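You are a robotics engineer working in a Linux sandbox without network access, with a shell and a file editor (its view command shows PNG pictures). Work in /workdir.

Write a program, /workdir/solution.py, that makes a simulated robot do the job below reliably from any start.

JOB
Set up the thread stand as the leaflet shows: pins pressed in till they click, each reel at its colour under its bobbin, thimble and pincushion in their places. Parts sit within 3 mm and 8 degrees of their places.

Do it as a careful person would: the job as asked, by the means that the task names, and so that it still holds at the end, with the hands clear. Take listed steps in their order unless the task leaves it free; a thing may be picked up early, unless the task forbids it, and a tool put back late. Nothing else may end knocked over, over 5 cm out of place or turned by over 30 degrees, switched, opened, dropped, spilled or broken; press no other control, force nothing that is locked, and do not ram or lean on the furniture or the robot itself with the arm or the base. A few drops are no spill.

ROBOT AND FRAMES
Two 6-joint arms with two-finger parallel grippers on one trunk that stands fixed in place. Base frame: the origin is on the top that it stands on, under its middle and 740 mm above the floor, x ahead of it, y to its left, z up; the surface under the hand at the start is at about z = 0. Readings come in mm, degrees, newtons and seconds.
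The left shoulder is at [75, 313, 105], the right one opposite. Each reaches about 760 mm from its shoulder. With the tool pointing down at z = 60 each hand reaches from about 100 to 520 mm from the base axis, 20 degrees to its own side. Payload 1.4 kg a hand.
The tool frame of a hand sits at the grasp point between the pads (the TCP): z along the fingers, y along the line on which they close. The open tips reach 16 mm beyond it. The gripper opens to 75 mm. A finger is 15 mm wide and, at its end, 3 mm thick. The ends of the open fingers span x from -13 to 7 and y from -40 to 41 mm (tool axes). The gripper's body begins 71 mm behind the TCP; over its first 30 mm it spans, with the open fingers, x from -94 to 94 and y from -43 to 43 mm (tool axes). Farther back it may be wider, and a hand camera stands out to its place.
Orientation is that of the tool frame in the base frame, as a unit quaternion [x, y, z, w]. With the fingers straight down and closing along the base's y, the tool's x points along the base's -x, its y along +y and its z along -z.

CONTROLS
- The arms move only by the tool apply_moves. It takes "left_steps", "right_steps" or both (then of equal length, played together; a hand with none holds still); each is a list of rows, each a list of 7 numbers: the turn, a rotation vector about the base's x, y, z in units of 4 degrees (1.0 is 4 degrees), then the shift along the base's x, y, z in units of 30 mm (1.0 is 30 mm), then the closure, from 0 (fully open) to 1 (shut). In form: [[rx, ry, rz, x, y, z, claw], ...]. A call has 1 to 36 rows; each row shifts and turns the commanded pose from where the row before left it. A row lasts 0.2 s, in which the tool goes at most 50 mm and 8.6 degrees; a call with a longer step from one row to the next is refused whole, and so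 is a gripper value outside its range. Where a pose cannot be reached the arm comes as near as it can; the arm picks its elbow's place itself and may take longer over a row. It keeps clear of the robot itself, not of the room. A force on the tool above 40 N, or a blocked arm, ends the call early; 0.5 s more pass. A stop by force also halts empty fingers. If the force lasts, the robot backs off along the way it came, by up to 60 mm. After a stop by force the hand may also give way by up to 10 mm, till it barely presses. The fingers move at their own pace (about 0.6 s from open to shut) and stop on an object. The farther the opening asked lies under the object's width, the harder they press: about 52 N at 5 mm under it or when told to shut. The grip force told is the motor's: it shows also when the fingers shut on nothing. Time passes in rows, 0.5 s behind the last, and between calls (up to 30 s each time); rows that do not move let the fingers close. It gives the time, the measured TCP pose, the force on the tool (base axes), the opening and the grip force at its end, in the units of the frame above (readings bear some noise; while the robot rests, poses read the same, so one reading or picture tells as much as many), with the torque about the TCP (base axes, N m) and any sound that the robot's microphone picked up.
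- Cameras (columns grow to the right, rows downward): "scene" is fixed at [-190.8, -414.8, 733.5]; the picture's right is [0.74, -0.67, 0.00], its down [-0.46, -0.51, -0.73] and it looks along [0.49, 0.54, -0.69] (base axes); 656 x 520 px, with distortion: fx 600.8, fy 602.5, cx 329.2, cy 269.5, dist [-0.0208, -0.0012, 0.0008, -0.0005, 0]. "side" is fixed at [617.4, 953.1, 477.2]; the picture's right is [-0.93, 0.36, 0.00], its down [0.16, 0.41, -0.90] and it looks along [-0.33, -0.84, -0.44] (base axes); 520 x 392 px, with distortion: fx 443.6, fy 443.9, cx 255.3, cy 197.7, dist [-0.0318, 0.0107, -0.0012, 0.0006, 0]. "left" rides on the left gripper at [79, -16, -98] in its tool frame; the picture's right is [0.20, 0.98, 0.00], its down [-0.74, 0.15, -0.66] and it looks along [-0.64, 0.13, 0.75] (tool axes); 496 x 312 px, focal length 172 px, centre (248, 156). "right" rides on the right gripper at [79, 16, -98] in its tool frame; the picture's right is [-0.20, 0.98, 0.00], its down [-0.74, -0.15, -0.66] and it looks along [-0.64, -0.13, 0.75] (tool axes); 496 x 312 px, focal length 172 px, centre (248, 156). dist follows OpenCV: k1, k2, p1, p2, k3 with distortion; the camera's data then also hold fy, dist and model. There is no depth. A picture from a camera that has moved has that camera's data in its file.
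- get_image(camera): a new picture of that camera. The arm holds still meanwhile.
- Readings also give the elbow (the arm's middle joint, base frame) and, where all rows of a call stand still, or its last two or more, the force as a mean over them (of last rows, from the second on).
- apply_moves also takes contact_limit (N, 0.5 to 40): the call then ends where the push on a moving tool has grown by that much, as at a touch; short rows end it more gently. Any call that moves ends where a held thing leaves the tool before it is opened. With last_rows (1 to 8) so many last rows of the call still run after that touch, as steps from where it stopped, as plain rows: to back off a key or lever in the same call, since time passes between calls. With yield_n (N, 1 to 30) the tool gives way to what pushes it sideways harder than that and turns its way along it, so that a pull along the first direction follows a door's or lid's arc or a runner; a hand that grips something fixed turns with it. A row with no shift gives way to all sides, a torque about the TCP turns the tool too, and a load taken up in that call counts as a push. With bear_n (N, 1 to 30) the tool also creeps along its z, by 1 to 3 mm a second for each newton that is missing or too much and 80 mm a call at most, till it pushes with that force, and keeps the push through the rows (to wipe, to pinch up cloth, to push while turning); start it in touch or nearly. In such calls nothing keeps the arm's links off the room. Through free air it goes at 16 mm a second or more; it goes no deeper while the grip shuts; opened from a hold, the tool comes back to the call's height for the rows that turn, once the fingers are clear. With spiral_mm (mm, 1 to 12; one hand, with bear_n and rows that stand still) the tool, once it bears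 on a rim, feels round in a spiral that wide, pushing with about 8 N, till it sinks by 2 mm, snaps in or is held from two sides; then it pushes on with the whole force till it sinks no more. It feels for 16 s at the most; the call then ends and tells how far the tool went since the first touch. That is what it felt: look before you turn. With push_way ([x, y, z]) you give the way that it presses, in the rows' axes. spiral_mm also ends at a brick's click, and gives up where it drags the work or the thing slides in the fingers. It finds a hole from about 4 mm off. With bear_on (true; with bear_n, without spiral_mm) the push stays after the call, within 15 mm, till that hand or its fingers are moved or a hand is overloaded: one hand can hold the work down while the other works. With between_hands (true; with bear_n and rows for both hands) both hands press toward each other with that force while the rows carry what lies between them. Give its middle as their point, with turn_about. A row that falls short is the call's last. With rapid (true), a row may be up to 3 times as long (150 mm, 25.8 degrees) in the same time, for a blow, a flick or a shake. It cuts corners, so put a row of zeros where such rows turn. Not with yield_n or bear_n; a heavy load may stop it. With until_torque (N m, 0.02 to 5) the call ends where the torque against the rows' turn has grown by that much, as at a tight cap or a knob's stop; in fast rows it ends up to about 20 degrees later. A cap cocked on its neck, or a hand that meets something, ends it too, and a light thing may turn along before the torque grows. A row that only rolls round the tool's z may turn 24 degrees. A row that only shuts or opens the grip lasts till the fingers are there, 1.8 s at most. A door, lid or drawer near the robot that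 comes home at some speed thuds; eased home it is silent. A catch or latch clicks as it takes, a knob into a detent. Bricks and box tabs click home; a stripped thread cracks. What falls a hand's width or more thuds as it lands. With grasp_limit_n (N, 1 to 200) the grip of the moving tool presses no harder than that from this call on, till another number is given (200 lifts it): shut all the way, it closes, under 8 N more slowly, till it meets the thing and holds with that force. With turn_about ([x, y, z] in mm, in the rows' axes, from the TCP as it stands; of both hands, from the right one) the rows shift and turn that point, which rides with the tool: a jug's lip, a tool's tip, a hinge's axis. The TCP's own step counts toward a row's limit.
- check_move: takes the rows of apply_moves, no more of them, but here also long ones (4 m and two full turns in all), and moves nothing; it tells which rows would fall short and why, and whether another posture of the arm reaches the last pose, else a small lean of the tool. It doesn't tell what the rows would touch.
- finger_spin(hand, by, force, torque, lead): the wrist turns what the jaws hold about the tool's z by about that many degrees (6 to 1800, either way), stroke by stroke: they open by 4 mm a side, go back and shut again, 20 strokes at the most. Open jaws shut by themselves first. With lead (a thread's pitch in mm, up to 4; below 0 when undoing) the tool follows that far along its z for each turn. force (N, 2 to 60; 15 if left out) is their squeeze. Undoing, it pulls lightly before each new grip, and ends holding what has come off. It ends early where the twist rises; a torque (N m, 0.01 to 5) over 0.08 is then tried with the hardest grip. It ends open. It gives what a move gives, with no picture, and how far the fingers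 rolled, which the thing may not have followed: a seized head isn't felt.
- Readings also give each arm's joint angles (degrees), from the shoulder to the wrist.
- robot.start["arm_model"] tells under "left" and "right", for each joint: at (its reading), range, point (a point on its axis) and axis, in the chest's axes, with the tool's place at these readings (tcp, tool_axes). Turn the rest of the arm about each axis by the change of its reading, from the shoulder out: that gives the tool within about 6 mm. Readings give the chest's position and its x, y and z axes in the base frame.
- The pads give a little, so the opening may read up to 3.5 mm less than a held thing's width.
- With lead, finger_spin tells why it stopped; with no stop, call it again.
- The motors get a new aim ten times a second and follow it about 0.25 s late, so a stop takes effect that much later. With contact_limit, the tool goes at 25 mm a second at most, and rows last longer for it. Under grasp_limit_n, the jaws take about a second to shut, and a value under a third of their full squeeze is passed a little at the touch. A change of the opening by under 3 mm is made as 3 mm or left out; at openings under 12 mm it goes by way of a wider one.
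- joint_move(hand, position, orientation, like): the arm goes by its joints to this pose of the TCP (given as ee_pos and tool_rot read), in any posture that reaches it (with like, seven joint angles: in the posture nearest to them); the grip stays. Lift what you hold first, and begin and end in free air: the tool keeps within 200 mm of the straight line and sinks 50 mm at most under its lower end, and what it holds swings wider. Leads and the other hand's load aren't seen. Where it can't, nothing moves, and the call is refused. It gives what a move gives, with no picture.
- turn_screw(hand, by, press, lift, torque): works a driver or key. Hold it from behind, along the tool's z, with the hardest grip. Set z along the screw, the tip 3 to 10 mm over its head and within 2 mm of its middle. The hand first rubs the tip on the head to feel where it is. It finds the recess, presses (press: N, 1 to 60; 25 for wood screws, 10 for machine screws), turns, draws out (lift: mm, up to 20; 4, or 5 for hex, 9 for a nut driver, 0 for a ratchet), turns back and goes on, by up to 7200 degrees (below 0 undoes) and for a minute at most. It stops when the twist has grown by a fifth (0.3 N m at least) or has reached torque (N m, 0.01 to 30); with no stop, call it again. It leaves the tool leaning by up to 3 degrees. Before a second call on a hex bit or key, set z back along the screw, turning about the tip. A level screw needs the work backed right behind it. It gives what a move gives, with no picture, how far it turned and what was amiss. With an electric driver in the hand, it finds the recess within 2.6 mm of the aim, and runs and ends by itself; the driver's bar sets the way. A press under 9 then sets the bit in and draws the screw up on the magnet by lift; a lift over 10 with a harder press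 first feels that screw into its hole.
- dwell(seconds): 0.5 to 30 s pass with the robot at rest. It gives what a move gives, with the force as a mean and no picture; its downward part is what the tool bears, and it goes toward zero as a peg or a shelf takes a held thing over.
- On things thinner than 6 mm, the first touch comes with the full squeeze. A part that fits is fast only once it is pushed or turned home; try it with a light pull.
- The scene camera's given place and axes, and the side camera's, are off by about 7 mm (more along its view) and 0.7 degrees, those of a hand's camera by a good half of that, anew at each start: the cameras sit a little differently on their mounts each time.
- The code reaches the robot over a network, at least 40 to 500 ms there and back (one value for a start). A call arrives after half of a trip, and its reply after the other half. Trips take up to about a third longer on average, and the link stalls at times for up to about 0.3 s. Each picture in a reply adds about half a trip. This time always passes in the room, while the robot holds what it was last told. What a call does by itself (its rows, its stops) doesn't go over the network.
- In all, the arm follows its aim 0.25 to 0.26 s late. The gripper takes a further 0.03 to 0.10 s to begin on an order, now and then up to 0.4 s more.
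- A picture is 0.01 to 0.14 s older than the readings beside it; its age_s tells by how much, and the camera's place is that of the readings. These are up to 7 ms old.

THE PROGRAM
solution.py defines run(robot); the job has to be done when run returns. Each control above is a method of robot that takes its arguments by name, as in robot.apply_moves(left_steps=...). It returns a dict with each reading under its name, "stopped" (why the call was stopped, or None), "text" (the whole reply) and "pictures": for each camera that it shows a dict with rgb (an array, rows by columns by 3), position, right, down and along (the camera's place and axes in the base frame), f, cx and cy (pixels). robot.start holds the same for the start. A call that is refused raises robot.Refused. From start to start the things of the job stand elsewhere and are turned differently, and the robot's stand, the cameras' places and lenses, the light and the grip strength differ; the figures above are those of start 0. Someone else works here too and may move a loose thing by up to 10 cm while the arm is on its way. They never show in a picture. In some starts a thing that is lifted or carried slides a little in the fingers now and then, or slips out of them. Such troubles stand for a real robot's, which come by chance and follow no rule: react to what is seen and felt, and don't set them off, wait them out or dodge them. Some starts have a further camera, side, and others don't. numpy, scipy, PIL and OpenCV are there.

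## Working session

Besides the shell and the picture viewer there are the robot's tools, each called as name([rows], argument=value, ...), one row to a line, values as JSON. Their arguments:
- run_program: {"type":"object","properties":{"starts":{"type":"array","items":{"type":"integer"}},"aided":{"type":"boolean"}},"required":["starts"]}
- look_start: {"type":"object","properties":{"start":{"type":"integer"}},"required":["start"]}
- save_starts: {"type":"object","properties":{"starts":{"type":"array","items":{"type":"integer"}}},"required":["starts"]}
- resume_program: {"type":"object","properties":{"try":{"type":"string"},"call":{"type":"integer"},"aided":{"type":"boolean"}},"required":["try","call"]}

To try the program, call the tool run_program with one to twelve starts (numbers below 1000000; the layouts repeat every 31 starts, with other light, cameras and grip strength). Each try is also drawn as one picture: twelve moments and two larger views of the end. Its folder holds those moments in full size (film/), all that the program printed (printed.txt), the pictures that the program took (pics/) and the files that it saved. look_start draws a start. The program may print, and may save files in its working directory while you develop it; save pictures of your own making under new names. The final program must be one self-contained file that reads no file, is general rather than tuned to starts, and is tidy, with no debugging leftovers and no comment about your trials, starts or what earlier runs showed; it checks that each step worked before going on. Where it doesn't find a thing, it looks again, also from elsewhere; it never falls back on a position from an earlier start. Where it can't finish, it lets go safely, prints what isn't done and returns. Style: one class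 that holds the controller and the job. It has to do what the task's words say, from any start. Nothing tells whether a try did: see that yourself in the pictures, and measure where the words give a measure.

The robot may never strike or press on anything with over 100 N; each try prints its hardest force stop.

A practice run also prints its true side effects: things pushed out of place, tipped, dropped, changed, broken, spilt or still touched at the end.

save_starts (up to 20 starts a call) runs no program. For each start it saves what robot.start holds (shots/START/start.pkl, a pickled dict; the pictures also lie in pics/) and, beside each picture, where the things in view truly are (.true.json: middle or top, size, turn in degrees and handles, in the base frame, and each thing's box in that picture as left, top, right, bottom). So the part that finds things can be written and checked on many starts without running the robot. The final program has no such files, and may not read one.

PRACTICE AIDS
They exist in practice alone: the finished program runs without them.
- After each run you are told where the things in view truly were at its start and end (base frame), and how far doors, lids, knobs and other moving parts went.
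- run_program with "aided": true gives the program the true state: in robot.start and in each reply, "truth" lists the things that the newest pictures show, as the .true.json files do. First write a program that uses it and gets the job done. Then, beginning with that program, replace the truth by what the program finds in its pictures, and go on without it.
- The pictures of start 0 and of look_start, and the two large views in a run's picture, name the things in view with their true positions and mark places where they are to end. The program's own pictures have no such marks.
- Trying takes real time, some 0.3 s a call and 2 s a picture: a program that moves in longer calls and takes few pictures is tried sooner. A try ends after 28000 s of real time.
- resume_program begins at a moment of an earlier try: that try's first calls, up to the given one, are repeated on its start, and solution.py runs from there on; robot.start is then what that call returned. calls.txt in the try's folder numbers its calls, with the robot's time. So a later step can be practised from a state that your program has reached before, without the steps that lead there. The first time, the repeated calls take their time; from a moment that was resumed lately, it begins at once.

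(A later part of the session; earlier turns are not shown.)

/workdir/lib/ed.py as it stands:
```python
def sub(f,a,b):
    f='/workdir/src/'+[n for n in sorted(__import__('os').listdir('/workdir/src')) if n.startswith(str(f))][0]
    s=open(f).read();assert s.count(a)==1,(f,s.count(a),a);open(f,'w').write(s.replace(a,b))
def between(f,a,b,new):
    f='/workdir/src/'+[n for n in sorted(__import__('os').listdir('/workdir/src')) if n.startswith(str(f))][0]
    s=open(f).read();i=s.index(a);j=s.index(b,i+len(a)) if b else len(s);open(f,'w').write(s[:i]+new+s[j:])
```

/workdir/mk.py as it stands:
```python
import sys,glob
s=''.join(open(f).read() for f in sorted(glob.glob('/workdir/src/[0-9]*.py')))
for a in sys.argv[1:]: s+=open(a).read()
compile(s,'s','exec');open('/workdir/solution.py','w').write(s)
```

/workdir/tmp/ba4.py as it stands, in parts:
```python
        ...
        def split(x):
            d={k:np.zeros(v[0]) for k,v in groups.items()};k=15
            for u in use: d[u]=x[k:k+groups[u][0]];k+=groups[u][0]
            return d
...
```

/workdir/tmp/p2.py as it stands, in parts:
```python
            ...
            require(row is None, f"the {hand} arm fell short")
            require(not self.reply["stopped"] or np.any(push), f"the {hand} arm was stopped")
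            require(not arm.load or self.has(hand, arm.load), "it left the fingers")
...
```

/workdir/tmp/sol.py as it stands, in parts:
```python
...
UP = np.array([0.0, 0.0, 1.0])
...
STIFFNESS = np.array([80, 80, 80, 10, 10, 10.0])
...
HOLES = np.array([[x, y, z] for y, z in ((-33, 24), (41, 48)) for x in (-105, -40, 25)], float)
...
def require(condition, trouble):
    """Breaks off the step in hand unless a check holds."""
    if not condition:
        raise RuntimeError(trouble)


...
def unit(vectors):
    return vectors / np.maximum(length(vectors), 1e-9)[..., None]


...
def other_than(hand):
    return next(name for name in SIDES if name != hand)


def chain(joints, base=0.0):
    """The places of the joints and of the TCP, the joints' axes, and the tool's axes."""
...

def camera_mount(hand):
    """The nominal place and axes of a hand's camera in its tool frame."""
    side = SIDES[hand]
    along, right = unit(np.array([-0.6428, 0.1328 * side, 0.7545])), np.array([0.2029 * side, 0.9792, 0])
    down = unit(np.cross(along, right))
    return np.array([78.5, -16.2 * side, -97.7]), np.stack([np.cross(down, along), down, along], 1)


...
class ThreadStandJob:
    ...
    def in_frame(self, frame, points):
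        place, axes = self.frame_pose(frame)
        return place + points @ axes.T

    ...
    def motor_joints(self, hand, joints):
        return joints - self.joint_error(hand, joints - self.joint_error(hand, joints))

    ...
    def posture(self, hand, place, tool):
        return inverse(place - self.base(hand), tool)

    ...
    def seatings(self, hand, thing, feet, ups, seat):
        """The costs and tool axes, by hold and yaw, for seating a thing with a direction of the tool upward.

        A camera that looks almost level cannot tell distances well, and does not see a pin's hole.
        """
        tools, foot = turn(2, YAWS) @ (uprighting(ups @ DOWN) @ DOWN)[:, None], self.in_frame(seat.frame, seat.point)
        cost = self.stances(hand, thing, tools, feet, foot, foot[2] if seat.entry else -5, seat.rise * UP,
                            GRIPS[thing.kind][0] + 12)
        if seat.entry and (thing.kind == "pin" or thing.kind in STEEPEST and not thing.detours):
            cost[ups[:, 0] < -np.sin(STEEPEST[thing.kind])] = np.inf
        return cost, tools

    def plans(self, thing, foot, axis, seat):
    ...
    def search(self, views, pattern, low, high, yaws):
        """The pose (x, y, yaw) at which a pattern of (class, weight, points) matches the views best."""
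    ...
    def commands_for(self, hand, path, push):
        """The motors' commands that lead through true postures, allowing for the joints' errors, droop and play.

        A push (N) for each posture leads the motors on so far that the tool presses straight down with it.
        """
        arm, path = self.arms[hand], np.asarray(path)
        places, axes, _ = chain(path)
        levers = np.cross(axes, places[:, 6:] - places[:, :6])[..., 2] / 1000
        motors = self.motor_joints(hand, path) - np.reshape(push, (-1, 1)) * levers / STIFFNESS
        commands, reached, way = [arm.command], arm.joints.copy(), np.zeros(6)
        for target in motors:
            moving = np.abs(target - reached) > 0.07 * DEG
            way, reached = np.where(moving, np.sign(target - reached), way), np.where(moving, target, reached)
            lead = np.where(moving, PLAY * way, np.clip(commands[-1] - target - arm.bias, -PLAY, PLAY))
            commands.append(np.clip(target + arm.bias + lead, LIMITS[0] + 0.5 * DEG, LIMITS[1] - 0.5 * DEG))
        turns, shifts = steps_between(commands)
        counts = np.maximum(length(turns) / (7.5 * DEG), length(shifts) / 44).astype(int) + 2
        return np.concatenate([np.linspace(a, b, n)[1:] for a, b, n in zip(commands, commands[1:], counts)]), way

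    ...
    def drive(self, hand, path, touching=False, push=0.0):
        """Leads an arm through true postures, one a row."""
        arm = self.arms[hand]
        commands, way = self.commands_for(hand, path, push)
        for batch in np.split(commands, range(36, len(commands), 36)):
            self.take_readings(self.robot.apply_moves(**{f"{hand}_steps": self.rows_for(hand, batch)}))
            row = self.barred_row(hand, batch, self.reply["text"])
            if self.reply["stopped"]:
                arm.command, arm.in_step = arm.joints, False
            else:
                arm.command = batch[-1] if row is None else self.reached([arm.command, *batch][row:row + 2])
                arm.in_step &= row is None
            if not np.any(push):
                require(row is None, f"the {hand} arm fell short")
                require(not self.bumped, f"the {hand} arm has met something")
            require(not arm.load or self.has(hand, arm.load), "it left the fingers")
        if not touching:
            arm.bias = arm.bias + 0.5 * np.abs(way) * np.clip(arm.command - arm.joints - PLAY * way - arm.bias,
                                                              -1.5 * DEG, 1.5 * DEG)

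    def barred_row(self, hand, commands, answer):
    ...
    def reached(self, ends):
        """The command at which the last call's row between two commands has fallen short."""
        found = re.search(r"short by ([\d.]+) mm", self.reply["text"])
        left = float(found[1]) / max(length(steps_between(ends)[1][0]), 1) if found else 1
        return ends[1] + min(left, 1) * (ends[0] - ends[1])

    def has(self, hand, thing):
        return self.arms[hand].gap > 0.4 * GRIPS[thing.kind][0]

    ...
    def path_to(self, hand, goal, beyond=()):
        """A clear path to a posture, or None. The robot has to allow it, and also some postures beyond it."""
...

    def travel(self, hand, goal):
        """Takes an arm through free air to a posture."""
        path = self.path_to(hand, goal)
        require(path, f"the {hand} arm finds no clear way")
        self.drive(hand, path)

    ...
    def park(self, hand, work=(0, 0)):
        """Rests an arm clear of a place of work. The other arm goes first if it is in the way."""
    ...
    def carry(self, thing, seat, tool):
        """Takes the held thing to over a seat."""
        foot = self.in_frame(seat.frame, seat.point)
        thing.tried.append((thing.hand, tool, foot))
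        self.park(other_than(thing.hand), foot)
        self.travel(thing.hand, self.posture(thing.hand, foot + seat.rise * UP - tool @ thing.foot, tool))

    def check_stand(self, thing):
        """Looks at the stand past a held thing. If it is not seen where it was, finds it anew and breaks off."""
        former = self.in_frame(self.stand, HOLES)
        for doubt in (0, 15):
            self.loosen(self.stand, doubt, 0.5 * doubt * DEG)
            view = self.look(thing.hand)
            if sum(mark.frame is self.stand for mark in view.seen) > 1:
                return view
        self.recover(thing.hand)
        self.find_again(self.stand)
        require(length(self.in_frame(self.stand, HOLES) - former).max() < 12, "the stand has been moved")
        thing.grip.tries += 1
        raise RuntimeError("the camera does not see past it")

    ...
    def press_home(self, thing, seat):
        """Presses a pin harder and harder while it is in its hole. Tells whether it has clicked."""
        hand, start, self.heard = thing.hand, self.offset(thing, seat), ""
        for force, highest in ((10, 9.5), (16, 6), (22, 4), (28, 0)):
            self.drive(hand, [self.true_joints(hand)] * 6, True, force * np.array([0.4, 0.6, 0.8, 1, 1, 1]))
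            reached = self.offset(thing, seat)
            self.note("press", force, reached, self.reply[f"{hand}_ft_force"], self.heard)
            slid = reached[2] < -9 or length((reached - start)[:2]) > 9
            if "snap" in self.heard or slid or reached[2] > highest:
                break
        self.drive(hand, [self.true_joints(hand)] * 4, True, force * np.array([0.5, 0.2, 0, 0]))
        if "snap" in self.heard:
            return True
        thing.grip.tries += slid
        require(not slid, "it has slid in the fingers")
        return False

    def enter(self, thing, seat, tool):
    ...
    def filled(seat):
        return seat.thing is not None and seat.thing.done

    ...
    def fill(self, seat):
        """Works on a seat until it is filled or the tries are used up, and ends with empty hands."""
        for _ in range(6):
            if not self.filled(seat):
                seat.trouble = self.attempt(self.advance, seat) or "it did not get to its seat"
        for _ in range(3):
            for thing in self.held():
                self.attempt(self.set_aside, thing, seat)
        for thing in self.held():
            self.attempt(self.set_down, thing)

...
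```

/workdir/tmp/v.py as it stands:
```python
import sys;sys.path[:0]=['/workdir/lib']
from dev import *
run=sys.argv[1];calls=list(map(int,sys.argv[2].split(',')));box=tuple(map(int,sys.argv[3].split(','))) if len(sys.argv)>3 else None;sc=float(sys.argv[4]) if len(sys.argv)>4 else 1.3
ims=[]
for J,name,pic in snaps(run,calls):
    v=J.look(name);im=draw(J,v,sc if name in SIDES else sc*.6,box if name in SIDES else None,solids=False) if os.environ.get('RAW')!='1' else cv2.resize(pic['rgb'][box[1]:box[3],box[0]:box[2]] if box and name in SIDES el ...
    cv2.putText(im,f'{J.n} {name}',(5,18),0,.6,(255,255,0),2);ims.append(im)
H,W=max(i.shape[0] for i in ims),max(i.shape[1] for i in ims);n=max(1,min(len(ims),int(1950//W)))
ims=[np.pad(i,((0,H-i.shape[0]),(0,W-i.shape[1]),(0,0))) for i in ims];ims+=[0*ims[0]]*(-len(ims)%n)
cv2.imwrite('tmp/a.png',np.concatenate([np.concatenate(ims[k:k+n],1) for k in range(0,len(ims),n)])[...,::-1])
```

```bash
cd /workdir && python tmp/v.py 040_193 679,680,785 0,0,496,312 2.1; sed -n 1,215p src/3_vision.py
```

```text
    # ---------------------------------------------------------------- pictures

    def view_of(self, name, picture):
        """A picture with its camera's data, white-balanced on the table."""
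        view = Record(name=name, focal=np.array([picture["f"], picture.get("fy", picture["f"])]),
                      centre=np.array([picture["cx"], picture["cy"]]) - 0.5,
                      lens=np.array(picture.get("dist", np.zeros(5))), maps={},
                      told=(picture["position"], np.stack([picture[k] for k in ("right", "down", "along")], 1)),
                      joints=self.arms[name].joints if name in SIDES else None)
        self.aim(view)
        image = picture["rgb"].astype(np.float32)
        tables = self.gains.setdefault(name, [])
        if len(tables) < 7:
            colours = sample(image, project(view, grid(span(40, 460, 12), span(-600, 600, 12), [0]))[None])[0]
            colours = colours[(colours.max(1) > 90) & (colours.min(1) > 0.6 * colours.max(1))]
            tables.append(np.median(colours, 0) if len(colours) > 30 else TABLE_COLOUR)
        view.image = image * (TABLE_COLOUR / np.median(tables, 0)).astype(np.float32)
        view.size = np.array(image.shape[1::-1])
        self.mask_arms(view)
        return view

    def mask_arms(self, view):
        """Marks the pixels that the arms cover. The camera's own fingers are kept apart."""
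        view.arms, view.fingers = np.zeros(view.image.shape[:2], np.uint8), {}
        corners = unit(grid([-1, 0, 1], [-1, 0, 1], [-1, 0, 1]))
        for hand, arm in self.arms.items():
            place, tool = self.tool_pose(hand)
            parts = [project(view, place + part[::3] @ tool.T) for part in self.hand_parts(hand, arm.gap)]
            balls = self.arm_balls(self.true_joints(hand), self.base(hand))[:-1]
            if hand == view.name:
                for side in (1, -1):
                    edge = project(view, place + finger(arm.gap, side) @ tool.T)
                    view.fingers[side] = paint(np.zeros_like(view.arms), edge, margin=1)
                parts, balls = parts[2:3], balls[:5]
            for pixels in parts:
                paint(view.arms, pixels, margin=0 if hand == view.name else 5)
            for ball in balls:
                paint(view.arms, project(view, ball[:3] + corners * ball[3]), margin=3)

    def class_map(self, view, label):
        """One where a pixel belongs to a colour class, minus one elsewhere."""
        if not view.maps:
            view.maps["hsv"] = cv2.split(cv2.cvtColor(view.image / 255, cv2.COLOR_RGB2HSV))
        if label not in view.maps:
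            hue, saturation, value = view.maps["hsv"]
            blueness = (view.image[..., 2] - view.image[..., 0]) / (255 * value + 5)
            if label in HUES:
                low, high, least = HUES[label]
                inside = ((hue - low) % 360 < high - low) & (saturation > least) & (value > 0.12)
            elif label == "brass":
                yellow = cv2.GaussianBlur(view.image @ [-0.55, 1, -0.45] / (view.image.sum(-1) + 100), (0, 0), 0.6)
                around = cv2.medianBlur(np.clip(1000 * yellow + 50, 0, 255).astype(np.uint8), 25)
                inside = (1000 * yellow + 50 > around + 11.0) & (np.abs(hue - 47) < 15)
            elif label in ("white", "steel"):
                inside = (blueness > -0.105) & (saturation < 0.3) & (value > (0.5 if label == "white" else 0.2))
            elif label == "table":
                inside = (blueness < -0.09) & (saturation < 0.36) & (value > 0.3)
            elif label in ("dull", "odd"):
                inside = (np.maximum(self.class_map(view, "table"), self.class_map(view, "wood")) > 0) ^ (label == "odd")
            elif label == "glint":
                spots = cv2.morphologyEx(self.class_map(view, "odd"), cv2.MORPH_OPEN, np.ones((2, 2)))
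                inside = cv2.dilate(spots, np.ones((5, 5))) > 0
            elif label == "dark":
                inside = (value < 0.42) & (blueness > -0.3)
            else:
                inside = value < 0.68 * cv2.blur(value, (15, 15))
            view.maps[label] = np.where(inside, 1, -1).astype(np.float32)
        return view.maps[label]

    def clear_of(self, view, thing, foot, axis, owners, solids):
        """One where nothing is expected between the camera and a thing, zero elsewhere."""
        hidden, middle = view.arms.copy(), foot + axis * thing.height / 2
        if view.fingers:
            place, tool = view.tool
            gap, local, eye = self.arms[view.name].gap, (middle - place) @ tool, (view.place - place) @ tool
            for side, mask in view.fingers.items():
                if max(side * local[1], side * eye[1]) > gap / 2 - 1:
                    hidden |= mask
            load = self.arms[view.name].load
            if load and load is not thing:
                for _, _, pixels in self.outline(view, load, *self.pose_of(load)):
                    paint(hidden, pixels, margin=3)
        steps = span(0.02, 1.4, 0.02)
        line = view.place + steps[:, None] * (middle - view.place)
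        apart = prism_distance(line[:, None], solids, flat=True)
        near = prism_distance(line[:, None], solids).min(0) < thing.height / 2 + thing.radius + 12
        inside = apart[np.searchsorted(steps, 0.995)] < 0
        ahead = (steps[apart.argmin(0)] < 0.99) & (solids[:, 7] > min(foot[2], middle[2]) + 2)
        for k in np.flatnonzero(near & np.where(inside, solids[:, 6] > middle[2], ahead)):
            if owners[k] is not thing:
                paint(hidden, project(view, prism_corners(solids[k])), margin=1)
        return (1 - hidden).astype(np.float32)

    @staticmethod
    def outline(view, thing, foot, axis):
        """A thing's parts from the farthest to the nearest: class, points on its rings, their pixels."""
        angles = np.arange(32) * np.pi / 16
        circle = 1.003 * np.c_[np.cos(angles), np.sin(angles)] @ across(axis)
        bare = bool(thing.hand) or thing.frame is thing.own if thing.kind == "pin" else axis[2] < 0.7
        labels, parts = {"own": thing.colour, **(TOPPLED if axis[2] < 0.7 else {})}, []
        for label, rings in (BARE.get(thing.kind, []) if bare else []) + SHAPES[thing.kind]:
            points = np.concatenate([foot + axis * z + circle * radius for radius, z in rings])
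            parts.append((labels.get(label, label), points, project(view, points)))
        return parts[::1 if axis @ (view.place - foot) > thing.height / 2 else -1]

    def locate(self, view, thing, foot, axis, reach, clear):
        """Slides a thing's colour template over the picture, by up to reach pixels."""
        parts = self.outline(view, thing, foot, axis)
        pixels = np.concatenate([p for _, _, p in parts])
        if not np.isfinite(pixels).all() or np.ptp(pixels, axis=0).max() > 250:
            return Record(foot=foot, quality=0.0, visible=0.0, expected=0.0)
        corner = np.floor(pixels.min(0)) - 4
        size = (np.ceil(pixels.max(0)) + 5 - corner).astype(int)
        canvas = np.zeros(size[::-1] * 3, np.uint8)
        for k, (_, _, outline) in enumerate(parts):
            paint(canvas, (outline - corner) * 3 + 1, k + 1)
        body = (canvas > 0).astype(np.uint8)
        ring = cv2.dilate(body, np.ones((21, 21), np.uint8)) - cv2.dilate(body, np.ones((7, 7), np.uint8))
        labels = list(dict.fromkeys(label for label, _, _ in parts if label))
        regions = [(label, 0.7 / len(labels), np.isin(canvas, [k + 1 for k, p in enumerate(parts) if p[0] == label]))
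                   for label in labels] + [({"pincushion": "red", "thimble": "odd"}.get(thing.kind, labels[0]), -0.3, ring)]
        reach = int(np.ceil(reach))
        shift = np.c_[np.eye(2), reach - corner]

        def crop(image):
            return cv2.warpAffine(image, shift, tuple(map(int, size + 2 * reach)), flags=cv2.INTER_NEAREST)

        glare = thing.kind == "bobbin" and not (thing.done or thing.hand) and axis @ unit(view.place - foot) > 0.95
        clear, score, visible = crop(clear), 0, 0
        for label, weight, region in regions:
            template = cv2.resize(region.astype(np.float32), tuple(map(int, size)), interpolation=cv2.INTER_AREA)
            template /= max(template.sum(), 1e-3)
            votes = np.maximum(*(crop(self.class_map(view, name)) for name in (label, "white" if glare else label)))
            score = score + weight * cv2.matchTemplate(votes * clear, template, cv2.TM_CCORR)
            visible = visible + abs(weight) * cv2.matchTemplate(clear, template, cv2.TM_CCORR)
        offsets = grid(*[np.arange(-reach, reach + 1)] * 2)[:, ::-1]
        quality = ((score + 0.03) / (visible + 0.06)).ravel()
        best = np.argmax((1.2 * score / (visible + 0.2)).ravel() - 0.05 * (length(offsets) / reach) ** 2)
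        middle = foot + axis * thing.height / 2
        depth = (middle - view.place) @ view.axes[:, 2]
        moved = view.place + ray(view, project(view, middle) + offsets[best]) * depth - middle
        return Record(foot=foot + moved, quality=quality[best], visible=min(visible.ravel()[best], 1.0),
                      expected=visible[reach, reach])

    def contour(self, view, thing, foot, axis, clear):
        """Points on a thing's visible edges, with the edges' normals in the picture."""
        points, normals, covers = [], [], []
        for _, rings, pixels in self.outline(view, thing, foot, axis)[::-1]:
            if not np.isfinite(pixels).all():
                continue
            hull = cv2.convexHull(pixels.astype(np.float32), returnPoints=False)[:, 0]
            loop = np.r_[hull, hull[0]]
            sides = np.diff(pixels[loop], axis=0)
            arc = np.r_[0, np.cumsum(length(sides))]
            at = np.linspace(0, arc[-1], int(np.clip(arc[-1] / 2.5, 12, 48)), endpoint=False)
            side = np.clip(np.searchsorted(arc, at, "right") - 1, 0, len(sides) - 1)
            share = (at - arc[side]) / np.maximum(length(sides[side]), 1e-6)
            edge = rings[loop[side]] + share[:, None] * (rings[loop[side + 1]] - rings[loop[side]])
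            outward, where = unit(sides[:, ::-1] * [1, -1]), project(view, edge)
            keep = np.ones(len(at), bool)
            for normal, level in covers:
                keep &= (where @ normal.T - level).max(1) > 1.0
            probes = where[:, None] + outward[side][:, None] * np.array([-1.0, 0, 1.5])[:, None]
            keep &= sample(clear, probes).min(1) > 0.5
            points.append(edge[keep])
            normals.append(outward[side][keep])
            covers.append((outward, (outward * pixels[hull]).sum(1)))
        return (np.concatenate(points), np.concatenate(normals)) if points else (np.zeros((0, 3)), np.zeros((0, 2)))

    @staticmethod
    def trace(view, pixels, normals, reach):
        """The strongest change of colour near each pixel, along its normal: its offset and its strength."""
        steps = np.arange(-reach - 1, reach + 1.01, 0.5)
        profile = sample(view.image, pixels[:, None] + normals[:, None] * steps[:, None])
        change = length(profile[:, 2:] - profile[:, :-2])
        peaks = (change[:, 1:-1] >= change[:, :-2]) & (change[:, 1:-1] >= change[:, 2:])
        best = np.argmax(peaks * np.sqrt(change[:, 1:-1]) * np.exp(-0.5 * (steps[2:-2] / reach) ** 2), 1)
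        rows = np.arange(len(pixels))
        before, peak, after = (change[rows, best + k] for k in range(3))
        offset = steps[2 + best] + np.clip(0.25 * (after - before) / np.maximum(2 * peak - before - after, 1e-3),
                                           -0.25, 0.25)
        return offset, np.clip((peak - 4) / 14, 0, 1) * peaks[rows, best]

    def fit(self, view, thing, foot, axis, clear, slack, pivot):
        """Fits a thing's edges. Each row of slack is a likely shift and turn about the pivot."""
        def posed(amounts):
            twist = amounts @ slack
            return pivot + twist[:3] + spin(twist[3:]) @ (foot - pivot), spin(twist[3:]) @ axis

        amounts = np.zeros(len(slack))
        for reach in (2.5, 1.5, 1.5):
            points, normals = self.contour(view, thing, *posed(amounts), clear)
            if len(points) < 7:
                return None
            pixels = project(view, points)
            offset, strength = self.trace(view, pixels, normals, reach)
            nudged = points + 0.01 * (slack[:, None, :3] + np.cross(slack[:, None, 3:], points - pivot))
            slope = ((project(view, nudged) - pixels) * normals).sum(-1).T / 0.01
            step, noise = np.zeros(len(slack)), 0.3 * np.sqrt(max(len(points) / 14, 1))
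            for width in (reach, 0.8, 0.5, 0.5):
                weight = strength / (1 + ((offset - slope @ step) / width) ** 2) / noise ** 2
                scatter = np.linalg.inv(slope.T * weight @ slope + np.eye(len(slack)))
                step = scatter @ (slope.T * weight @ offset - amounts)
            amounts = amounts + step
        foot, axis = posed(amounts)
        lever = slack[:, :3] + np.cross(slack[:, 3:], foot + axis * thing.height / 2 - pivot)
        return Record(foot=foot, axis=axis, scatter=lever.T @ scatter @ lever, amounts=amounts,
                      support=np.mean(strength * (np.abs(offset - slope @ step) < 0.7)))

    def measure(self, view, thing, foot, axis, reach, room):
        """Looks for a thing near an expected pose; gives how well it matched and the fit, if any."""
        clear = self.clear_of(view, thing, foot, axis, *room)
        match = self.locate(view, thing, foot, axis, reach, clear)
        if match.visible < 0.36 or match.quality < 0.45:
            return match, None
```

View /workdir/tmp/a.png

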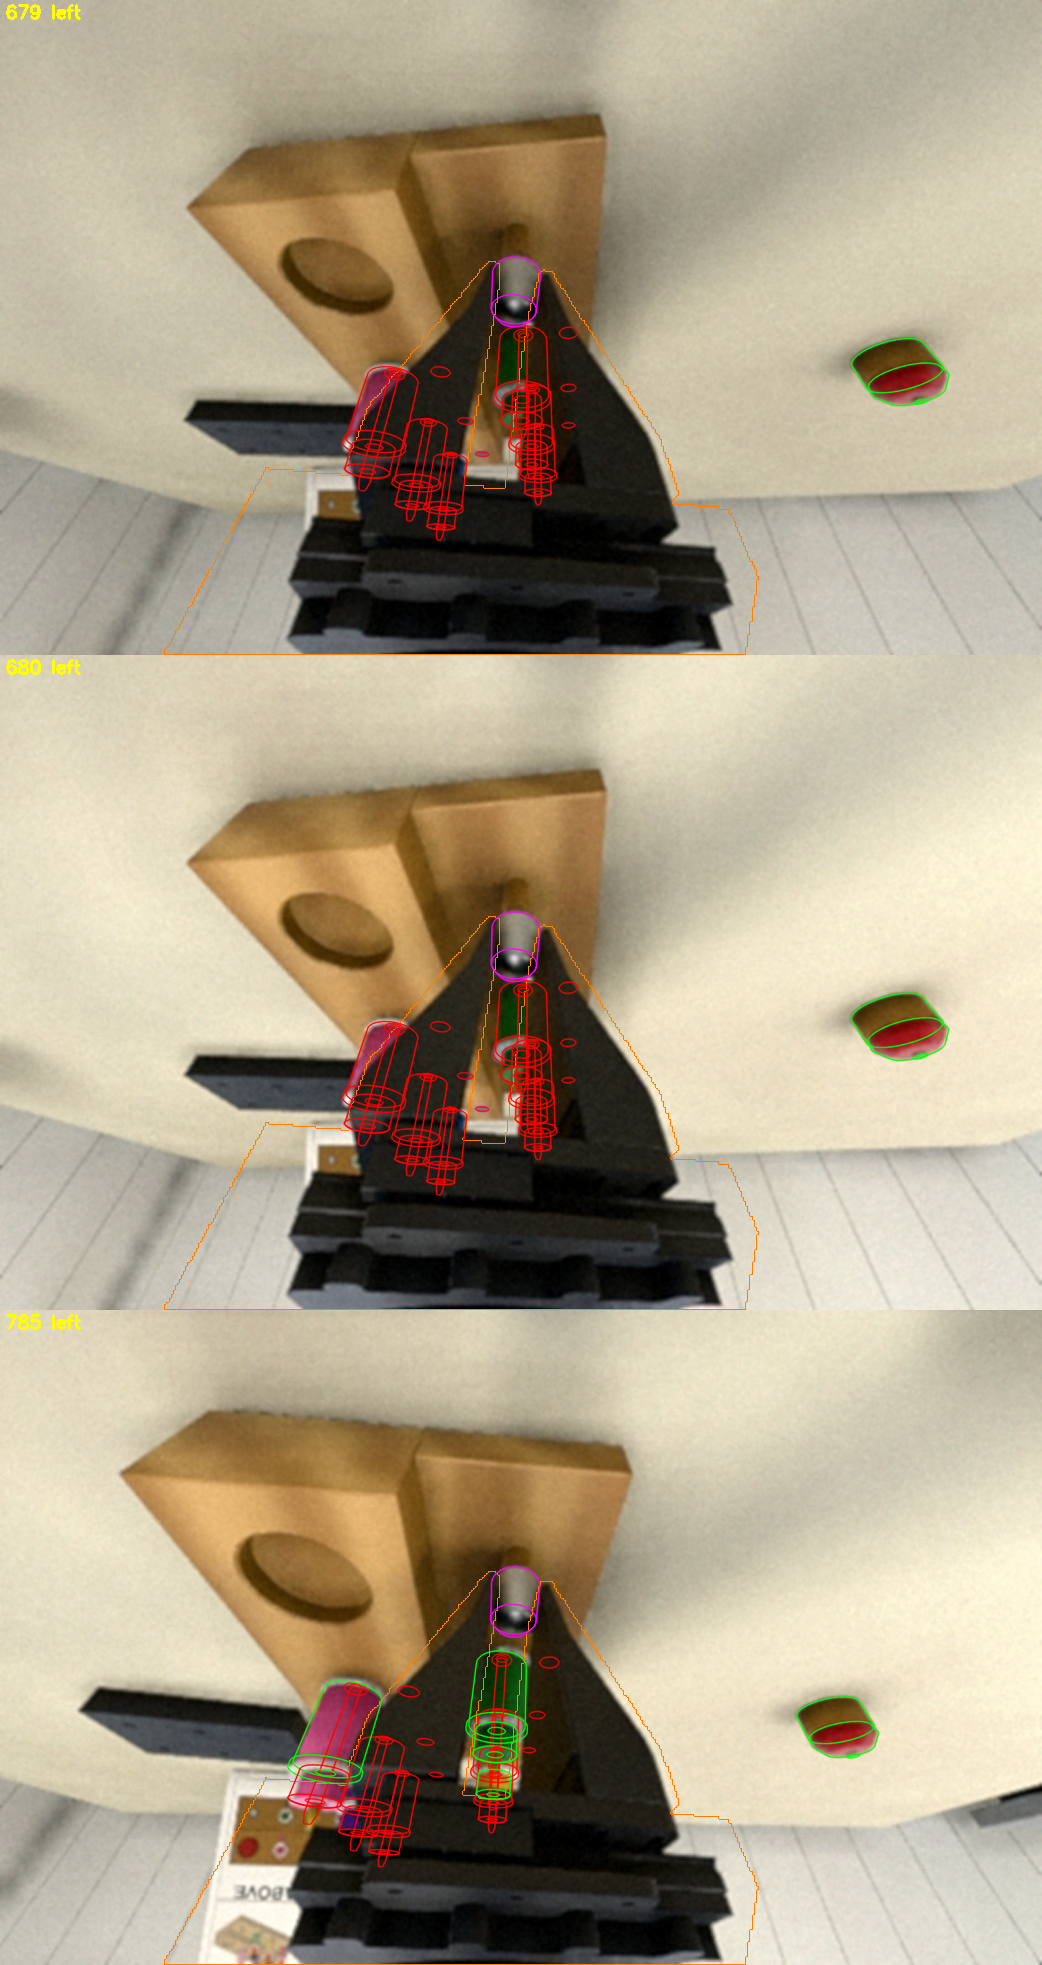

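```bash
cd /workdir && sed -n 216,400p src/3_vision.py
```

```text
        middle = match.foot + axis * thing.height / 2
        sight = middle - view.place
        slack = np.zeros((5, 6))
        slack[:2, :3], slack[2, :3] = across(unit(sight)) * length(sight) * 4 / view.focal[0], 0.06 * sight
        slack[3:, 3:] = across(axis) * DEG if standing(axis) else [8 * DEG * UP, DEG * np.cross(axis, UP)]
        fit = self.fit(view, thing, match.foot, axis, clear, slack, middle)
        sound = fit and fit.support > (0.8 if thing.kind == "mast" else 0.35) and abs(fit.amounts[2]) < 4
        if sound:
            fit.worth = match.quality * match.visible
        return match, fit if sound else None

    def sighting_of(self, view, thing, fit):
        play = 2.5 if thing.done and thing.kind != "pin" else 1.5 * (thing.kind == "mast")
        sighting = self.sighting(view, thing.frame, thing.foot + thing.axis * thing.height / 2,
                                 fit.foot + fit.axis * thing.height / 2, fit.scatter + np.eye(3) * play ** 2,
                                 0.45 if thing.own else 0.25)
        sighting.thing, sighting.axis, sighting.worth = thing, fit.axis, fit.worth
        return sighting

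    def reconcile(self, view, sightings, prior):
        """Corrects the filter from a prior. Where sightings disagree, the arm may be farther off than usual."""
        outcomes = []
        for unusual in (False, True)[:1 + (view.name in SIDES)]:
            self.state, self.spread = prior[0].copy(), prior[1].copy()
            if unusual:
                self.unsettle(view.name, 0.5, 4)
            kept = self.correct(view, sightings)
            outcomes.append((sum(sighting.worth for sighting in kept) - 0.5 * unusual, kept, self.state, self.spread))
            if len(kept) == len(sightings):
                break
        _, kept, self.state, self.spread = max(outcomes, key=lambda outcome: outcome[0])
        self.aim(view)
        return kept

    def see(self, view, sought=None):
        """Corrects the filter by the known things in a picture and looks for those that are missing."""
        prior, sightings, tried, absent, kept = (self.state.copy(), self.spread.copy()), [], {}, {}, []
        self.aim(view)
        for _ in range(3):
            room, count = self.solids(), len(sightings)
            for k, thing in enumerate(self.things):
                if not thing.frame.known or thing.hand or any(s.thing is thing for s in sightings):
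                    continue
                local, slope = self.predict(view, thing.frame, thing.foot + thing.axis * thing.height / 2)
                pixel = project(view, self.middle_of(thing))
                scale = view.focal[0] / max(local[2], 1)
                if not (np.abs(pixel - view.size / 2) < view.size / 2).all() or scale * thing.radius < 1.6:
                    continue
                lateral = np.c_[np.eye(2), -local[:2] / local[2]] @ slope
                doubt = 3 * np.sqrt(np.linalg.eigvalsh(lateral @ self.spread @ lateral.T)[-1]) + 2
                limit = {"hole": 14, "pin": 22, "mast": 12 * (view.name in SIDES and local[2] < 400)}.get(thing.kind, 120)
                if doubt > min(limit, 0.6 * tried.get(k, np.inf)):
                    continue
                tried[k] = doubt
                match, fit = self.measure(view, thing, *self.pose_of(thing), min(doubt * scale + 1, 70), room)
                absent[k] = (match.expected > 0.36 if thing is sought and standing(thing.axis)
                             else match.expected > 0.7 and match.quality < 0.3
                             and view.focal[0] * max(thing.radius, 6) > 4.5 * length(local))
                if fit:
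                    sightings.append(self.sighting_of(view, thing, fit))
            if len(sightings) == count:
                break
            kept = self.reconcile(view, sightings, prior)
            if 0 < sum(s.frame is self.stand for s in kept) < 3 and self.spread_of(self.stand, prior[1]) > 12:
                kept = self.reconcile(view, [s for s in kept if s.frame is not self.stand], prior)
        view.seen = [sighting.thing for sighting in kept]
        for sighting, thing in zip(kept, view.seen):
            if not standing(thing.axis) and view.name in SIDES:
                thing.axis = inclined(sighting.axis, thing.axis[2]) @ self.frame_pose(thing.frame)[1]
                thing.foot = sighting.point - thing.axis * thing.height / 2
        for k in tried:
            thing = self.things[k]
            if thing in view.seen:
                thing.sightings, thing.misses = thing.sightings + (view.name in SIDES), 0
                if thing.sightings and not thing.fallen:
                    self.widen(self.middle_of(thing), 200)
            elif absent[k] or any(s.thing is thing for s in sightings):
                thing.misses += 1
        self.discover(view)
        view.maps.clear()

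    @staticmethod
    def label_of(thing):
        return thing.colour or {"pincushion": "red", "thimble": "steel", "pin": "brass"}[thing.kind]

    def discover(self, view):
        """Looks all over a picture for things that stand on the table, but whose place is unknown or in doubt."""
        wanted = [t for t in self.parts if t.frame is t.own and not (t.hand or t.fallen or t in view.seen)
                  and (t.misses or not t.frame.known or view.name in SIDES and not t.sightings)]
        if not wanted or not self.leaflet.known:
            return
        room, taken = self.solids(wanted), view.arms.copy()
        for solid in room[1]:
            paint(taken, project(view, prism_corners(solid)), margin=2)
        for mask in view.fingers.values():
            taken |= mask
        view.ground = self.class_map(view, "table") * (1 - taken)
        for thing in wanted:
            patches = (self.class_map(view, self.label_of(thing)) > 0).astype(np.uint8)
            _, _, stats, centres = cv2.connectedComponentsWithStats(patches)
            fits = [self.identify(view, thing, centre, stat[4], room) for stat, centre in zip(stats[1:], centres[1:])
                    if stat[4] > 5 and not taken[int(centre[1]), int(centre[0])]]
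            best = max(filter(None, fits), key=lambda fit: fit.score, default=None)
            if best:
                self.leave_loose(thing, best.rest, UP, 40)
                self.correct(view, [self.sighting_of(view, thing, best)])
                thing.sightings = 0
                view.seen.append(thing)
                for _, _, pixels in self.outline(view, thing, *self.pose_of(thing)):
                    paint(taken, pixels, margin=2)

    def identify(self, view, thing, pixel, area, room):
        """The fit of a thing that stands on the table to a patch of its colour, or None."""
        def foot_of(candidate, middle):
            return at_height(view, middle, candidate.height / 2) * [1, 1, 0]

        foot = foot_of(thing, pixel)
        scale = view.focal[0] / max((foot - view.place) @ view.axes[:, 2], 1)
        size = scale ** 2 * thing.radius * np.hypot(2 * thing.height, np.pi * thing.radius)
        around = sample(view.ground, project(view, foot + turn(2, YAWS)[:, :, 0] * (thing.radius + 22))[None])
        moved = length(foot - self.pose_of(thing)[0]) if thing.frame.known and thing.sightings > 1 else 0
        if not (foot[0] > -130 and min(length(foot - shoulder(hand)) for hand in SIDES) < 700 and moved < 140
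                and scale * thing.radius > 2 and 0.08 < area / size < 1.8
                and (around > 0).sum() > 5 + 2 * (around < 0).sum()):
            return None
        match, fit = self.measure(view, thing, foot, UP, scale * max(thing.radius, thing.height / 3) + 2, room)
        if not (fit and match.quality > 0.6 and match.visible > 0.7 and fit.support > 0.5 and abs(fit.amounts[2]) < 2.5):
            return None
        for rival in self.parts:
            if rival is not thing and self.label_of(rival) == self.label_of(thing) != "brass":
                if self.locate(view, rival, foot_of(rival, pixel), UP, scale * rival.height / 2,
                               1 - view.arms.astype(np.float32)).quality > match.quality:
                    return None
        fit.score, fit.axis = match.quality + fit.support, UP
        fit.rest = foot_of(thing, project(view, fit.foot + UP * thing.height / 2))
        return fit

    def unexplained(self, view, thing):
        """One where a thing's colour shows and no other thing should, minus one where it does not show, else zero."""
        known = view.arms.copy()
        for mask in view.fingers.values():
            known |= mask
        for owner, solid in zip(*self.solids(self.parts)):
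            if owner is None or owner is self.leaflet:
                paint(known, project(view, prism_corners(solid)), margin=2)
        flanges = np.zeros_like(known)
        for other in self.parts + self.dots:
            if other is not thing and other.frame.known and not other.hand:
                for label, _, pixels in self.outline(view, other, *self.pose_of(other)):
                    paint(known, pixels, margin=2)
                    paint(flanges, pixels, int(label == "white" and thing.kind == "bobbin"))
        shown = self.class_map(view, "glint" if thing.kind == "thimble" else self.label_of(thing))
        _, blobs, stats, _ = cv2.connectedComponentsWithStats((shown > 0).astype(np.uint8))
        shown = np.minimum(shown, stats[blobs, 4] < 250 * thing.radius + 1000)
        return cv2.dilate(np.where(known, np.maximum(shown, 0) * flanges, shown), np.ones((3, 3)))

    def track_down(self, thing, views):
        """Looks for a fallen thing, however it lies, where several views agree on its colour and shape."""
        def votes(points):
            sharpness = [view.focal[0] * thing.radius / length(points - view.place) for view in views]
            return np.array([sample(image, project(view, points)) * np.clip(pixels / 2 - 0.3, 0, 1)
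                             for view, image, pixels in zip(views, maps, sharpness)])

        room, maps = self.solids([thing]), [self.unexplained(view, thing) for view in views]
        patches = [self.random.permutation(np.argwhere(image > 0))[:3000 // len(views), ::-1] for image in maps]
        points = np.concatenate([at_height(view, pixels, span(2, 110, 2)[:, None])
                                 for view, pixels in zip(views, patches) if len(pixels)] or [np.zeros((1, 1, 3))], 1)
        cast = votes(points)
        scores = np.maximum(cast, 0.6 * cast).sum(0)
        points, scores, best = points[scores > 1.5], scores[scores > 1.5], Record(score=0)
        margins = [25 if owner is self.leaflet else -10 * (owner is self.stand) for owner in room[0]]
        scores[(prism_distance(points[:, None], room[1]) < margins).any(1)] = 0
        solid = [owner in self.parts and owner.kind != "pin" and not owner.misses for owner in room[0]]
        for _ in range(8):
            if not scores.any() or best.score > 4.5:
                break
            near = (length(points - points[scores.argmax()]) < 2 * thing.radius) & (scores > 0.75 * scores.max())
            seed = points[near].mean(0)
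            scores[length(points - seed) < 2 * thing.radius + 10] = 0
            poses = []
            for leaning in (0, 1):
                middle, axis, shown = self.resting(thing, seed, votes, room[1], leaning)
                order = np.argsort(-shown / length(middle - np.array([view.place for view in views])))
                witnesses = [views[k] for k in order[:4] if shown[k] > 0]
                ways = [axis, -axis, UP] if leaning or thing.kind == "pin" else turn(2, YAWS[::4]) @ axis
```

```bash
cd /workdir && sed -n 401,570p src/3_vision.py
```

```text
                pose = max((self.agreed(thing, middle, way, witnesses, room) for way in ways), key=lambda p: p.score)
                poses += [self.agreed(thing, pose.middle, way, witnesses, room) for way in (pose.axis, -pose.axis)]
            self.note("ways", *[p.score for p in poses])
            pose = max(poses, key=lambda pose: pose.score)
            self.note("track", thing.name, middle, len(witnesses), pose.score, pose.middle, pose.axis)
            if pose.score > best.score and not (prism_distance(pose.middle, room[1][solid]) < 0).any():
                best = pose
        if best.score > 2.3:
            self.leave_loose(thing, *self.settled(thing, best.middle, best.axis), 3)
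        return best.score > 2.3

    def resting(self, thing, seed, votes, solids, leaning):
        """The middle and axis near a seed with which a thing rests on something and gets most votes, and these."""
        solids, axes = solids[prism_distance(seed, solids) < 90], unit(self.random.normal(size=(1500, 3)) * [1, 1, 0.6])
        heights, sides = np.linspace(-0.47, 0.47, 40) * thing.height, self.random.normal(size=(40, 3))
        axes[:150] = UP
        middles = seed + axes * self.random.choice(heights, (len(axes), 1))
        for step in np.geomspace(4, 0.5, 14):
            middles = middles + step * self.random.normal(size=middles.shape)
            axes = unit((axes + step / max(thing.height / 2, 20) * self.random.normal(size=axes.shape)) * [1, 1, leaning])
            lines = middles[:, None] + axes[:, None] * heights[:, None]
            gaps = np.minimum(prism_distance(lines[:, ::3, None], solids).min(-1, initial=90), lines[:, ::3, 2])
            props = gaps.reshape(len(axes), 2, -1).min(-1)
            props = np.where(np.abs(axes[:, 2:]) > 0.98, props.min(1, keepdims=True), props - thing.radius)
            shown = votes(lines + (thing.radius - 2) * unit(np.cross(axes[:, None], sides))).mean(2)
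            best = np.argsort(0.08 * np.maximum(np.abs(props) - 3, 0).sum(1) - shown.sum(0))[:30].repeat(12)
            middles, axes = middles[best], axes[best]
        return middles.mean(0), unit(np.sign(axes @ axes[0]) @ axes), shown[:, best].mean(1)

    def agreed(self, thing, middle, axis, views, room):
        """The pose near a given one that a thing's edges have in several views, and how well they match it."""
        trust, pull, planes, found = np.eye(3) / 400, middle / 400, 0.1 * (np.eye(3) - np.outer(axis, axis)), []
        for view in views:
            reach = 7 * view.focal[0] / length(middle - view.place)
            match, fit = self.measure(view, thing, middle - axis * thing.height / 2, axis, reach, room)
            if fit:
                seen = fit.foot + fit.axis * thing.height / 2
                sight = unit(seen - view.place)
                weight, normal = np.linalg.inv(fit.scatter + np.eye(3) + 9 * np.outer(sight, sight)), np.cross(sight, fit.axis)
                trust, pull, planes = trust + weight, pull + weight @ seen, planes + np.outer(normal, normal)
                collar = self.collar_shown(view, fit.foot, fit.axis) if thing.kind == "pin" else 0
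                found.append((match.quality + fit.support + collar, seen, sight))
        middle, best = np.linalg.solve(trust, pull), np.linalg.eigh(planes)[1][:, 0]
        return Record(middle=middle, axis=best * np.sign(best @ axis),
                      score=sum(worth for worth, seen, sight in found if length(np.cross(sight, seen - middle)) < 5))

    @staticmethod
    def collar_shown(view, foot, axis):
        """How plainly the collar stands out on both sides of a pin, which tells its foot from its tip."""
        sides = np.outer([-4.3, 4.3], unit(np.cross(axis, foot - view.place)))
        colours = sample(view.image, project(view, foot + span(6, 24, 1)[:, None] * axis + sides[:, None]))
        bumps = length(colours[:, 4:-4] - (colours[:, :-8] + colours[:, 8:]) / 2)
        return min(np.sqrt(bumps.prod(0).max()) / 40, 0.8) - 0.3

    def settled(self, thing, middle, axis):
        """The foot and axis of a thing. One that nearly stands or lies flat on something is taken to do so."""
        axis = -axis if thing.kind in ALIKE and axis[2] < 0 else axis
        if standing(axis):
            axis = UP
        elif abs(axis[2]) < 0.15:
            axis = inclined(axis, PIN_SLOPE * (thing.kind == "pin"))
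        foot, solids = middle - axis * thing.height / 2, self.solids(self.pins + [thing])[1]
        gaps = np.r_[0, solids[prism_distance(middle, solids, flat=True) < 2, 7]] - self.floor_under(thing, foot, axis)
        gap = gaps[np.abs(gaps).argmin()]
        return foot + (-5 < gap < 12) * gap * UP, axis

    def search(self, views, pattern, low, high, yaws):
        """The pose (x, y, yaw) at which a pattern of (class, weight, points) matches the views best."""
        cell, origin = 3.0, np.array(low) - 330.0
        xs, ys = (np.arange(a, b + 350, 5 * cell) + 2 * cell for a, b in zip(origin, high))
        shape = 5 * len(xs), 5 * len(ys)
        layers = [(np.zeros(shape, np.float32), np.array(points, float)[:, :2]) for _, _, points in pattern]
        for view in views:
            for (layer, _), (label, weight, points) in zip(layers, pattern):
                votes = self.class_map(view, label) * view.clear
                if label not in ("wood", "dark", "table"):
                    votes = cv2.dilate(np.maximum(votes, 0), np.ones((3, 3)))
                pixels = project(view, grid(xs, ys, [points[0][2]])).reshape(len(xs), len(ys), 2)
                layer += sample(votes, cv2.resize(pixels.astype(np.float32), shape[::-1])) * weight / len(points)
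            view.maps.clear()

        def scores(places, yaw, blurred):
            total = 0
            for layer, (_, points) in zip(blurred, layers):
                index = np.round((places[:, None] + points @ turn(2, yaw)[:2, :2].T - origin) / cell).astype(int)
                total = total + layer[index[..., 0], index[..., 1]].sum(1)
            return total

        def best_of(places, angles, blurred):
            table = np.array([scores(places, yaw, blurred) for yaw in angles])
            return sorted(((row.max(), *places[row.argmax()], yaw) for row, yaw in zip(table, angles)), reverse=True)

        rough = best_of(grid(span(low[0], high[0], 12), span(low[1], high[1], 12)), yaws,
                        [cv2.blur(layer, (5, 5)) for layer, _ in layers])
        sharp = [cv2.blur(layer, (2, 2)) for layer, _ in layers]
        _, *pose = max(best_of(grid(x + span(-12, 12, 2), y + span(-12, 12, 2)), yaw + span(-4, 4, 1) * DEG,
                                   sharp)[0] for _, x, y, yaw in rough[:10])
        return np.array(pose)

    def find_furniture(self, views, frames):
        """Finds the leaflet, the stand or the pins' holder by their colours and shapes."""
        def patch(label, weight, aside, heights):
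            return [(label, weight / len(heights),
                     grid([b * np.sin(LEAFLET_LEAN)], -span(*aside, 25), [round(b * np.cos(LEAFLET_LEAN))]))
                    for b in heights]

        def border(half_x, half_y, z):
            return np.r_[grid(span(-half_x, half_x, 25), [-half_y, half_y], [z]),
                         grid([-half_x, half_x], span(-half_y, half_y, 25), [z])]

        for frame in frames:
            owners, solids = self.solids()
            for view in views:
                self.aim(view)
                hidden = view.arms.copy()
                for mask in view.fingers.values():
                    hidden |= mask
                for owner, solid in zip(owners, solids):
                    if owner is None or owner is self.stand and frame is not owner:
                        paint(hidden, project(view, prism_corners(solid)), margin=3)
                view.clear = 1 - hidden
            if frame is self.stand:
                pattern = [("wood", 1, border(129, 67, 4)), ("wood", 1, border(129, 67, 24)),
                           ("wood", 1, border(129, 30, 48) + [0, 37, 0]), ("wood", -0.7, border(165, 105, 24))]
                pattern += [(c, 0.25, [dot // 1]) for c, dot in zip(COLOURS, DOTS)]
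                pose = self.search(views, pattern, (100, -420), (560, 420), np.arange(0, 360, 5) * DEG)
                self.set_frame(frame, pose, [20, 20, 4 * DEG])
            elif frame is self.holder:
                pins = [pin.foot for pin in self.pins if pin.frame is frame and not pin.hand]
                pattern = [("dark", 1, border(70, 40, 20)), ("dark", 1, border(70, 40, 4)),
                           ("dark", -1, border(100, 70, 20))]
                pattern += [("brass", len(pins) / 9, np.array(pins) * [1, 1, 0] + UP * z) for z in (24, 48, 72) if pins]
                pose = self.search(views, pattern, (60, -650), (680, 450), np.arange(0, 360, 5) * DEG)
                spread = 4 if any(view.name in SIDES for view in views) else 20
                self.set_frame(frame, pose, [spread, spread, 2.5 * DEG])
            else:
                pattern = (patch("wood", 2, (62, 188), (34, 64, 95)) + patch("wood", 1, (-65, 15), (34, 64))
                           + patch("wood", 0.4, (-175, -135), (190,)) + patch("wood", -1, (-90, 200), (10, 125))
                           + patch("table", -1, (-195, 195), (10, 125, 285)))
                pose = self.search(views, pattern, (280, -480), (780, 480), np.arange(-80, 81, 4) * DEG)
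                self.set_frame(frame, pose, [10, 10, 3 * DEG])
            self.widen(self.frame_pose(frame)[0], 200)

    def calibrate_camera(self, view):
        """Finds where a hand's camera sits on its mount from the tips of the open fingers."""
        arm, grey = self.arms[view.name], view.image.mean(-1)
        place, tool = view.tool
        sightings = []
        for side in (-1, 1):
            nominal = tip = np.array([7, side * (arm.gap / 2 + 1.45), 16.0])
            for half in (16, 7, 7):
                z, y = np.mgrid[half:-half - 0.01:-0.25, -half:half + 0.01:0.25]
                patch = sample(grey, project(view, place + (tip + np.stack([0 * y, y, z], -1)) @ tool.T))
                ground, black = np.percentile(patch, [70, 2])
                cover = np.clip((ground - patch) / max(ground - black, 1), 0, 1)
                _, blobs = cv2.connectedComponents((cover > 0.5).astype(np.uint8))
                own = blobs == 1 + np.argmax(np.bincount(blobs[-1], minlength=2)[1:])
                own = cv2.dilate(own.astype(np.uint8), np.ones((9, 9), np.uint8))
                width = np.clip((cover - 0.15) / 0.7, 0, 1) * own
                row = np.argmax(width.sum(1) > 4.8)
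                if row == 0 or ground < 100:
                    return
                end = np.interp(4.8, width.sum(1)[row - 1:row + 1], z[row - 1:row + 1, 0])
                tip = tip + [0, np.average(y, weights=width * (z > end - 3)), end]
            if np.std(patch[own == 0]) > 14:
                return
            seen = place + tool @ tip
            sightings.append(self.sighting(view, None, nominal, seen, np.outer(*[seen - view.place] * 2), 0.4))
        arm.tips_seen += len(self.correct(view, sightings)) == 2
```

```bash
cd /workdir && PYTHONPATH=lib python - <<'E'
from ed import *
sub(0,'''def camera_mount(hand):''','''def lead_for(postures, push):
    """How far the motors have to lead on beyond postures for the tool to press straight down with a push (N)."""
    places, axes, _ = chain(postures)
    levers = np.cross(axes, places[:, 6:] - places[:, :6])[..., 2] / 1000
    return -np.reshape(push, (-1, 1)) * levers / STIFFNESS


def camera_mount(hand):''')
between(4,'''        """The motors' commands that lead through''','''        commands, reached, way''','''        """The motors' commands that lead through true postures, allowing for the joints' errors, droop and play."""
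        arm, path = self.arms[hand], np.asarray(path)
        motors = self.motor_joints(hand, path) + lead_for(path, push)
''')
sub(4,'''            if not np.any(push):
                require(row is None, f"the {hand} arm fell short")
                require(not self.bumped, f"the {hand} arm has met something")
            require(not arm.load or self.has(hand, arm.load), "it left the fingers")
''','''            require(not arm.load or self.has(hand, arm.load), "it left the fingers")
            if not np.any(push):
                require(row is None, f"the {hand} arm fell short")
                require(not self.bumped, f"the {hand} arm was stopped")
''')
sub(5,'''f"the {hand} arm has met something"''','''f"the {hand} arm was stopped"''')
sub(4,'''    def travel(self, hand, goal):
        """Takes an arm through free air to a posture."""
        path = self.path_to(hand, goal)
''','''    def travel(self, hand, goal, beyond=()):
        """Takes an arm through free air to a posture."""
        path = self.path_to(hand, goal, beyond)
''')
between(5,'''        """Takes the held thing to over a seat."""''','''    def check_stand''','''        """Takes the held thing to over a seat. For a pin, a stance from which the robot allows the push comes first."""
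        hand, foot = thing.hand, self.in_frame(seat.frame, seat.point)
        thing.tried.append((hand, tool, foot))
        self.park(other_than(hand), foot)
        over, down = self.posture(hand, foot + np.outer([seat.rise, 0], UP) - tool @ thing.foot, tool)
        pushed = thing.kind == "pin" and seat.entry and len(thing.tried) < 4
        self.travel(hand, over, down + lead_for(down[None], 22) if pushed else ())

''')
sub(5,'''        require(not slid, "it has slid in the fingers")
''','''        require(not slid, "it has slid in the fingers")
        require(reached[2] > 4, "it does not click")
''')
sub(2,'''        A camera that looks almost level cannot tell distances well, and does not see a pin's hole.
''','''        A camera that looks almost level cannot tell distances well, and does not see a pin's hole. The fingers hide
        those of the stand's marks that lie straight beyond them.
''')
sub(2,'''        return cost, tools
''','''        marks = unit((foot - self.in_frame(self.stand, HOLES)) * [1, 1, 0])
        hidden = (unit(tools[..., 0] * [1, 1, 0]) @ marks.T > 0.85).sum(-1)
        return cost + np.maximum(hidden - 3, 0) * (seat.entry > 0), tools
''')
sub(6,"        for _ in range(6):\n            if not self.filled(seat):","        for _ in range(8):\n            if not self.filled(seat):")
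E
python mk.py src/dev.py; python - <<'E'
import glob,re,collections
c=collections.defaultdict(list)
for f in glob.glob('/workdir/runs/03[46]_*/notes.txt')+glob.glob('/workdir/runs/040_*/notes.txt'):
    kind=None
    for l in open(f):
        w=l.split()
        if len(w)>3 and w[1]=='plan': kind=w[2] if w[2]=='pin' else w[3]
        if len(w)>3 and w[1]=='hover': c[kind].append(int(w[-1]))
        if len(w)>3 and w[1]=='press' and w[2]=='16':
            z=float(re.search(r'\[([^\]]*)\]',l)[1].split()[2])
            if 'snap' not in l and z<=6: c['z16'].append(round(z))
for k,v in c.items(): print(k,sorted(collections.Counter(v).items()))
E
```

```text
pin [(3, 3), (4, 9), (5, 39), (6, 48), (7, 43), (8, 43), (9, 29), (10, 18), (11, 4)]
reel [(4, 3), (5, 12), (6, 19), (7, 25), (8, 26), (9, 28), (10, 14), (11, 7), (12, 4)]
bobbin [(4, 8), (5, 6), (6, 10), (7, 13), (8, 27), (9, 27), (10, 23), (11, 16), (12, 7), (13, 6), (14, 4), (16, 2)]
thimble [(2, 10), (3, 4), (4, 3), (6, 7), (7, 1), (10, 4), (11, 3), (12, 2), (13, 1)]
pincushion [(3, 1), (4, 2), (5, 11), (6, 3), (7, 1), (9, 3), (10, 1), (17, 1)]
z16 [(1, 1), (2, 1), (3, 2), (4, 3), (5, 1)]
```

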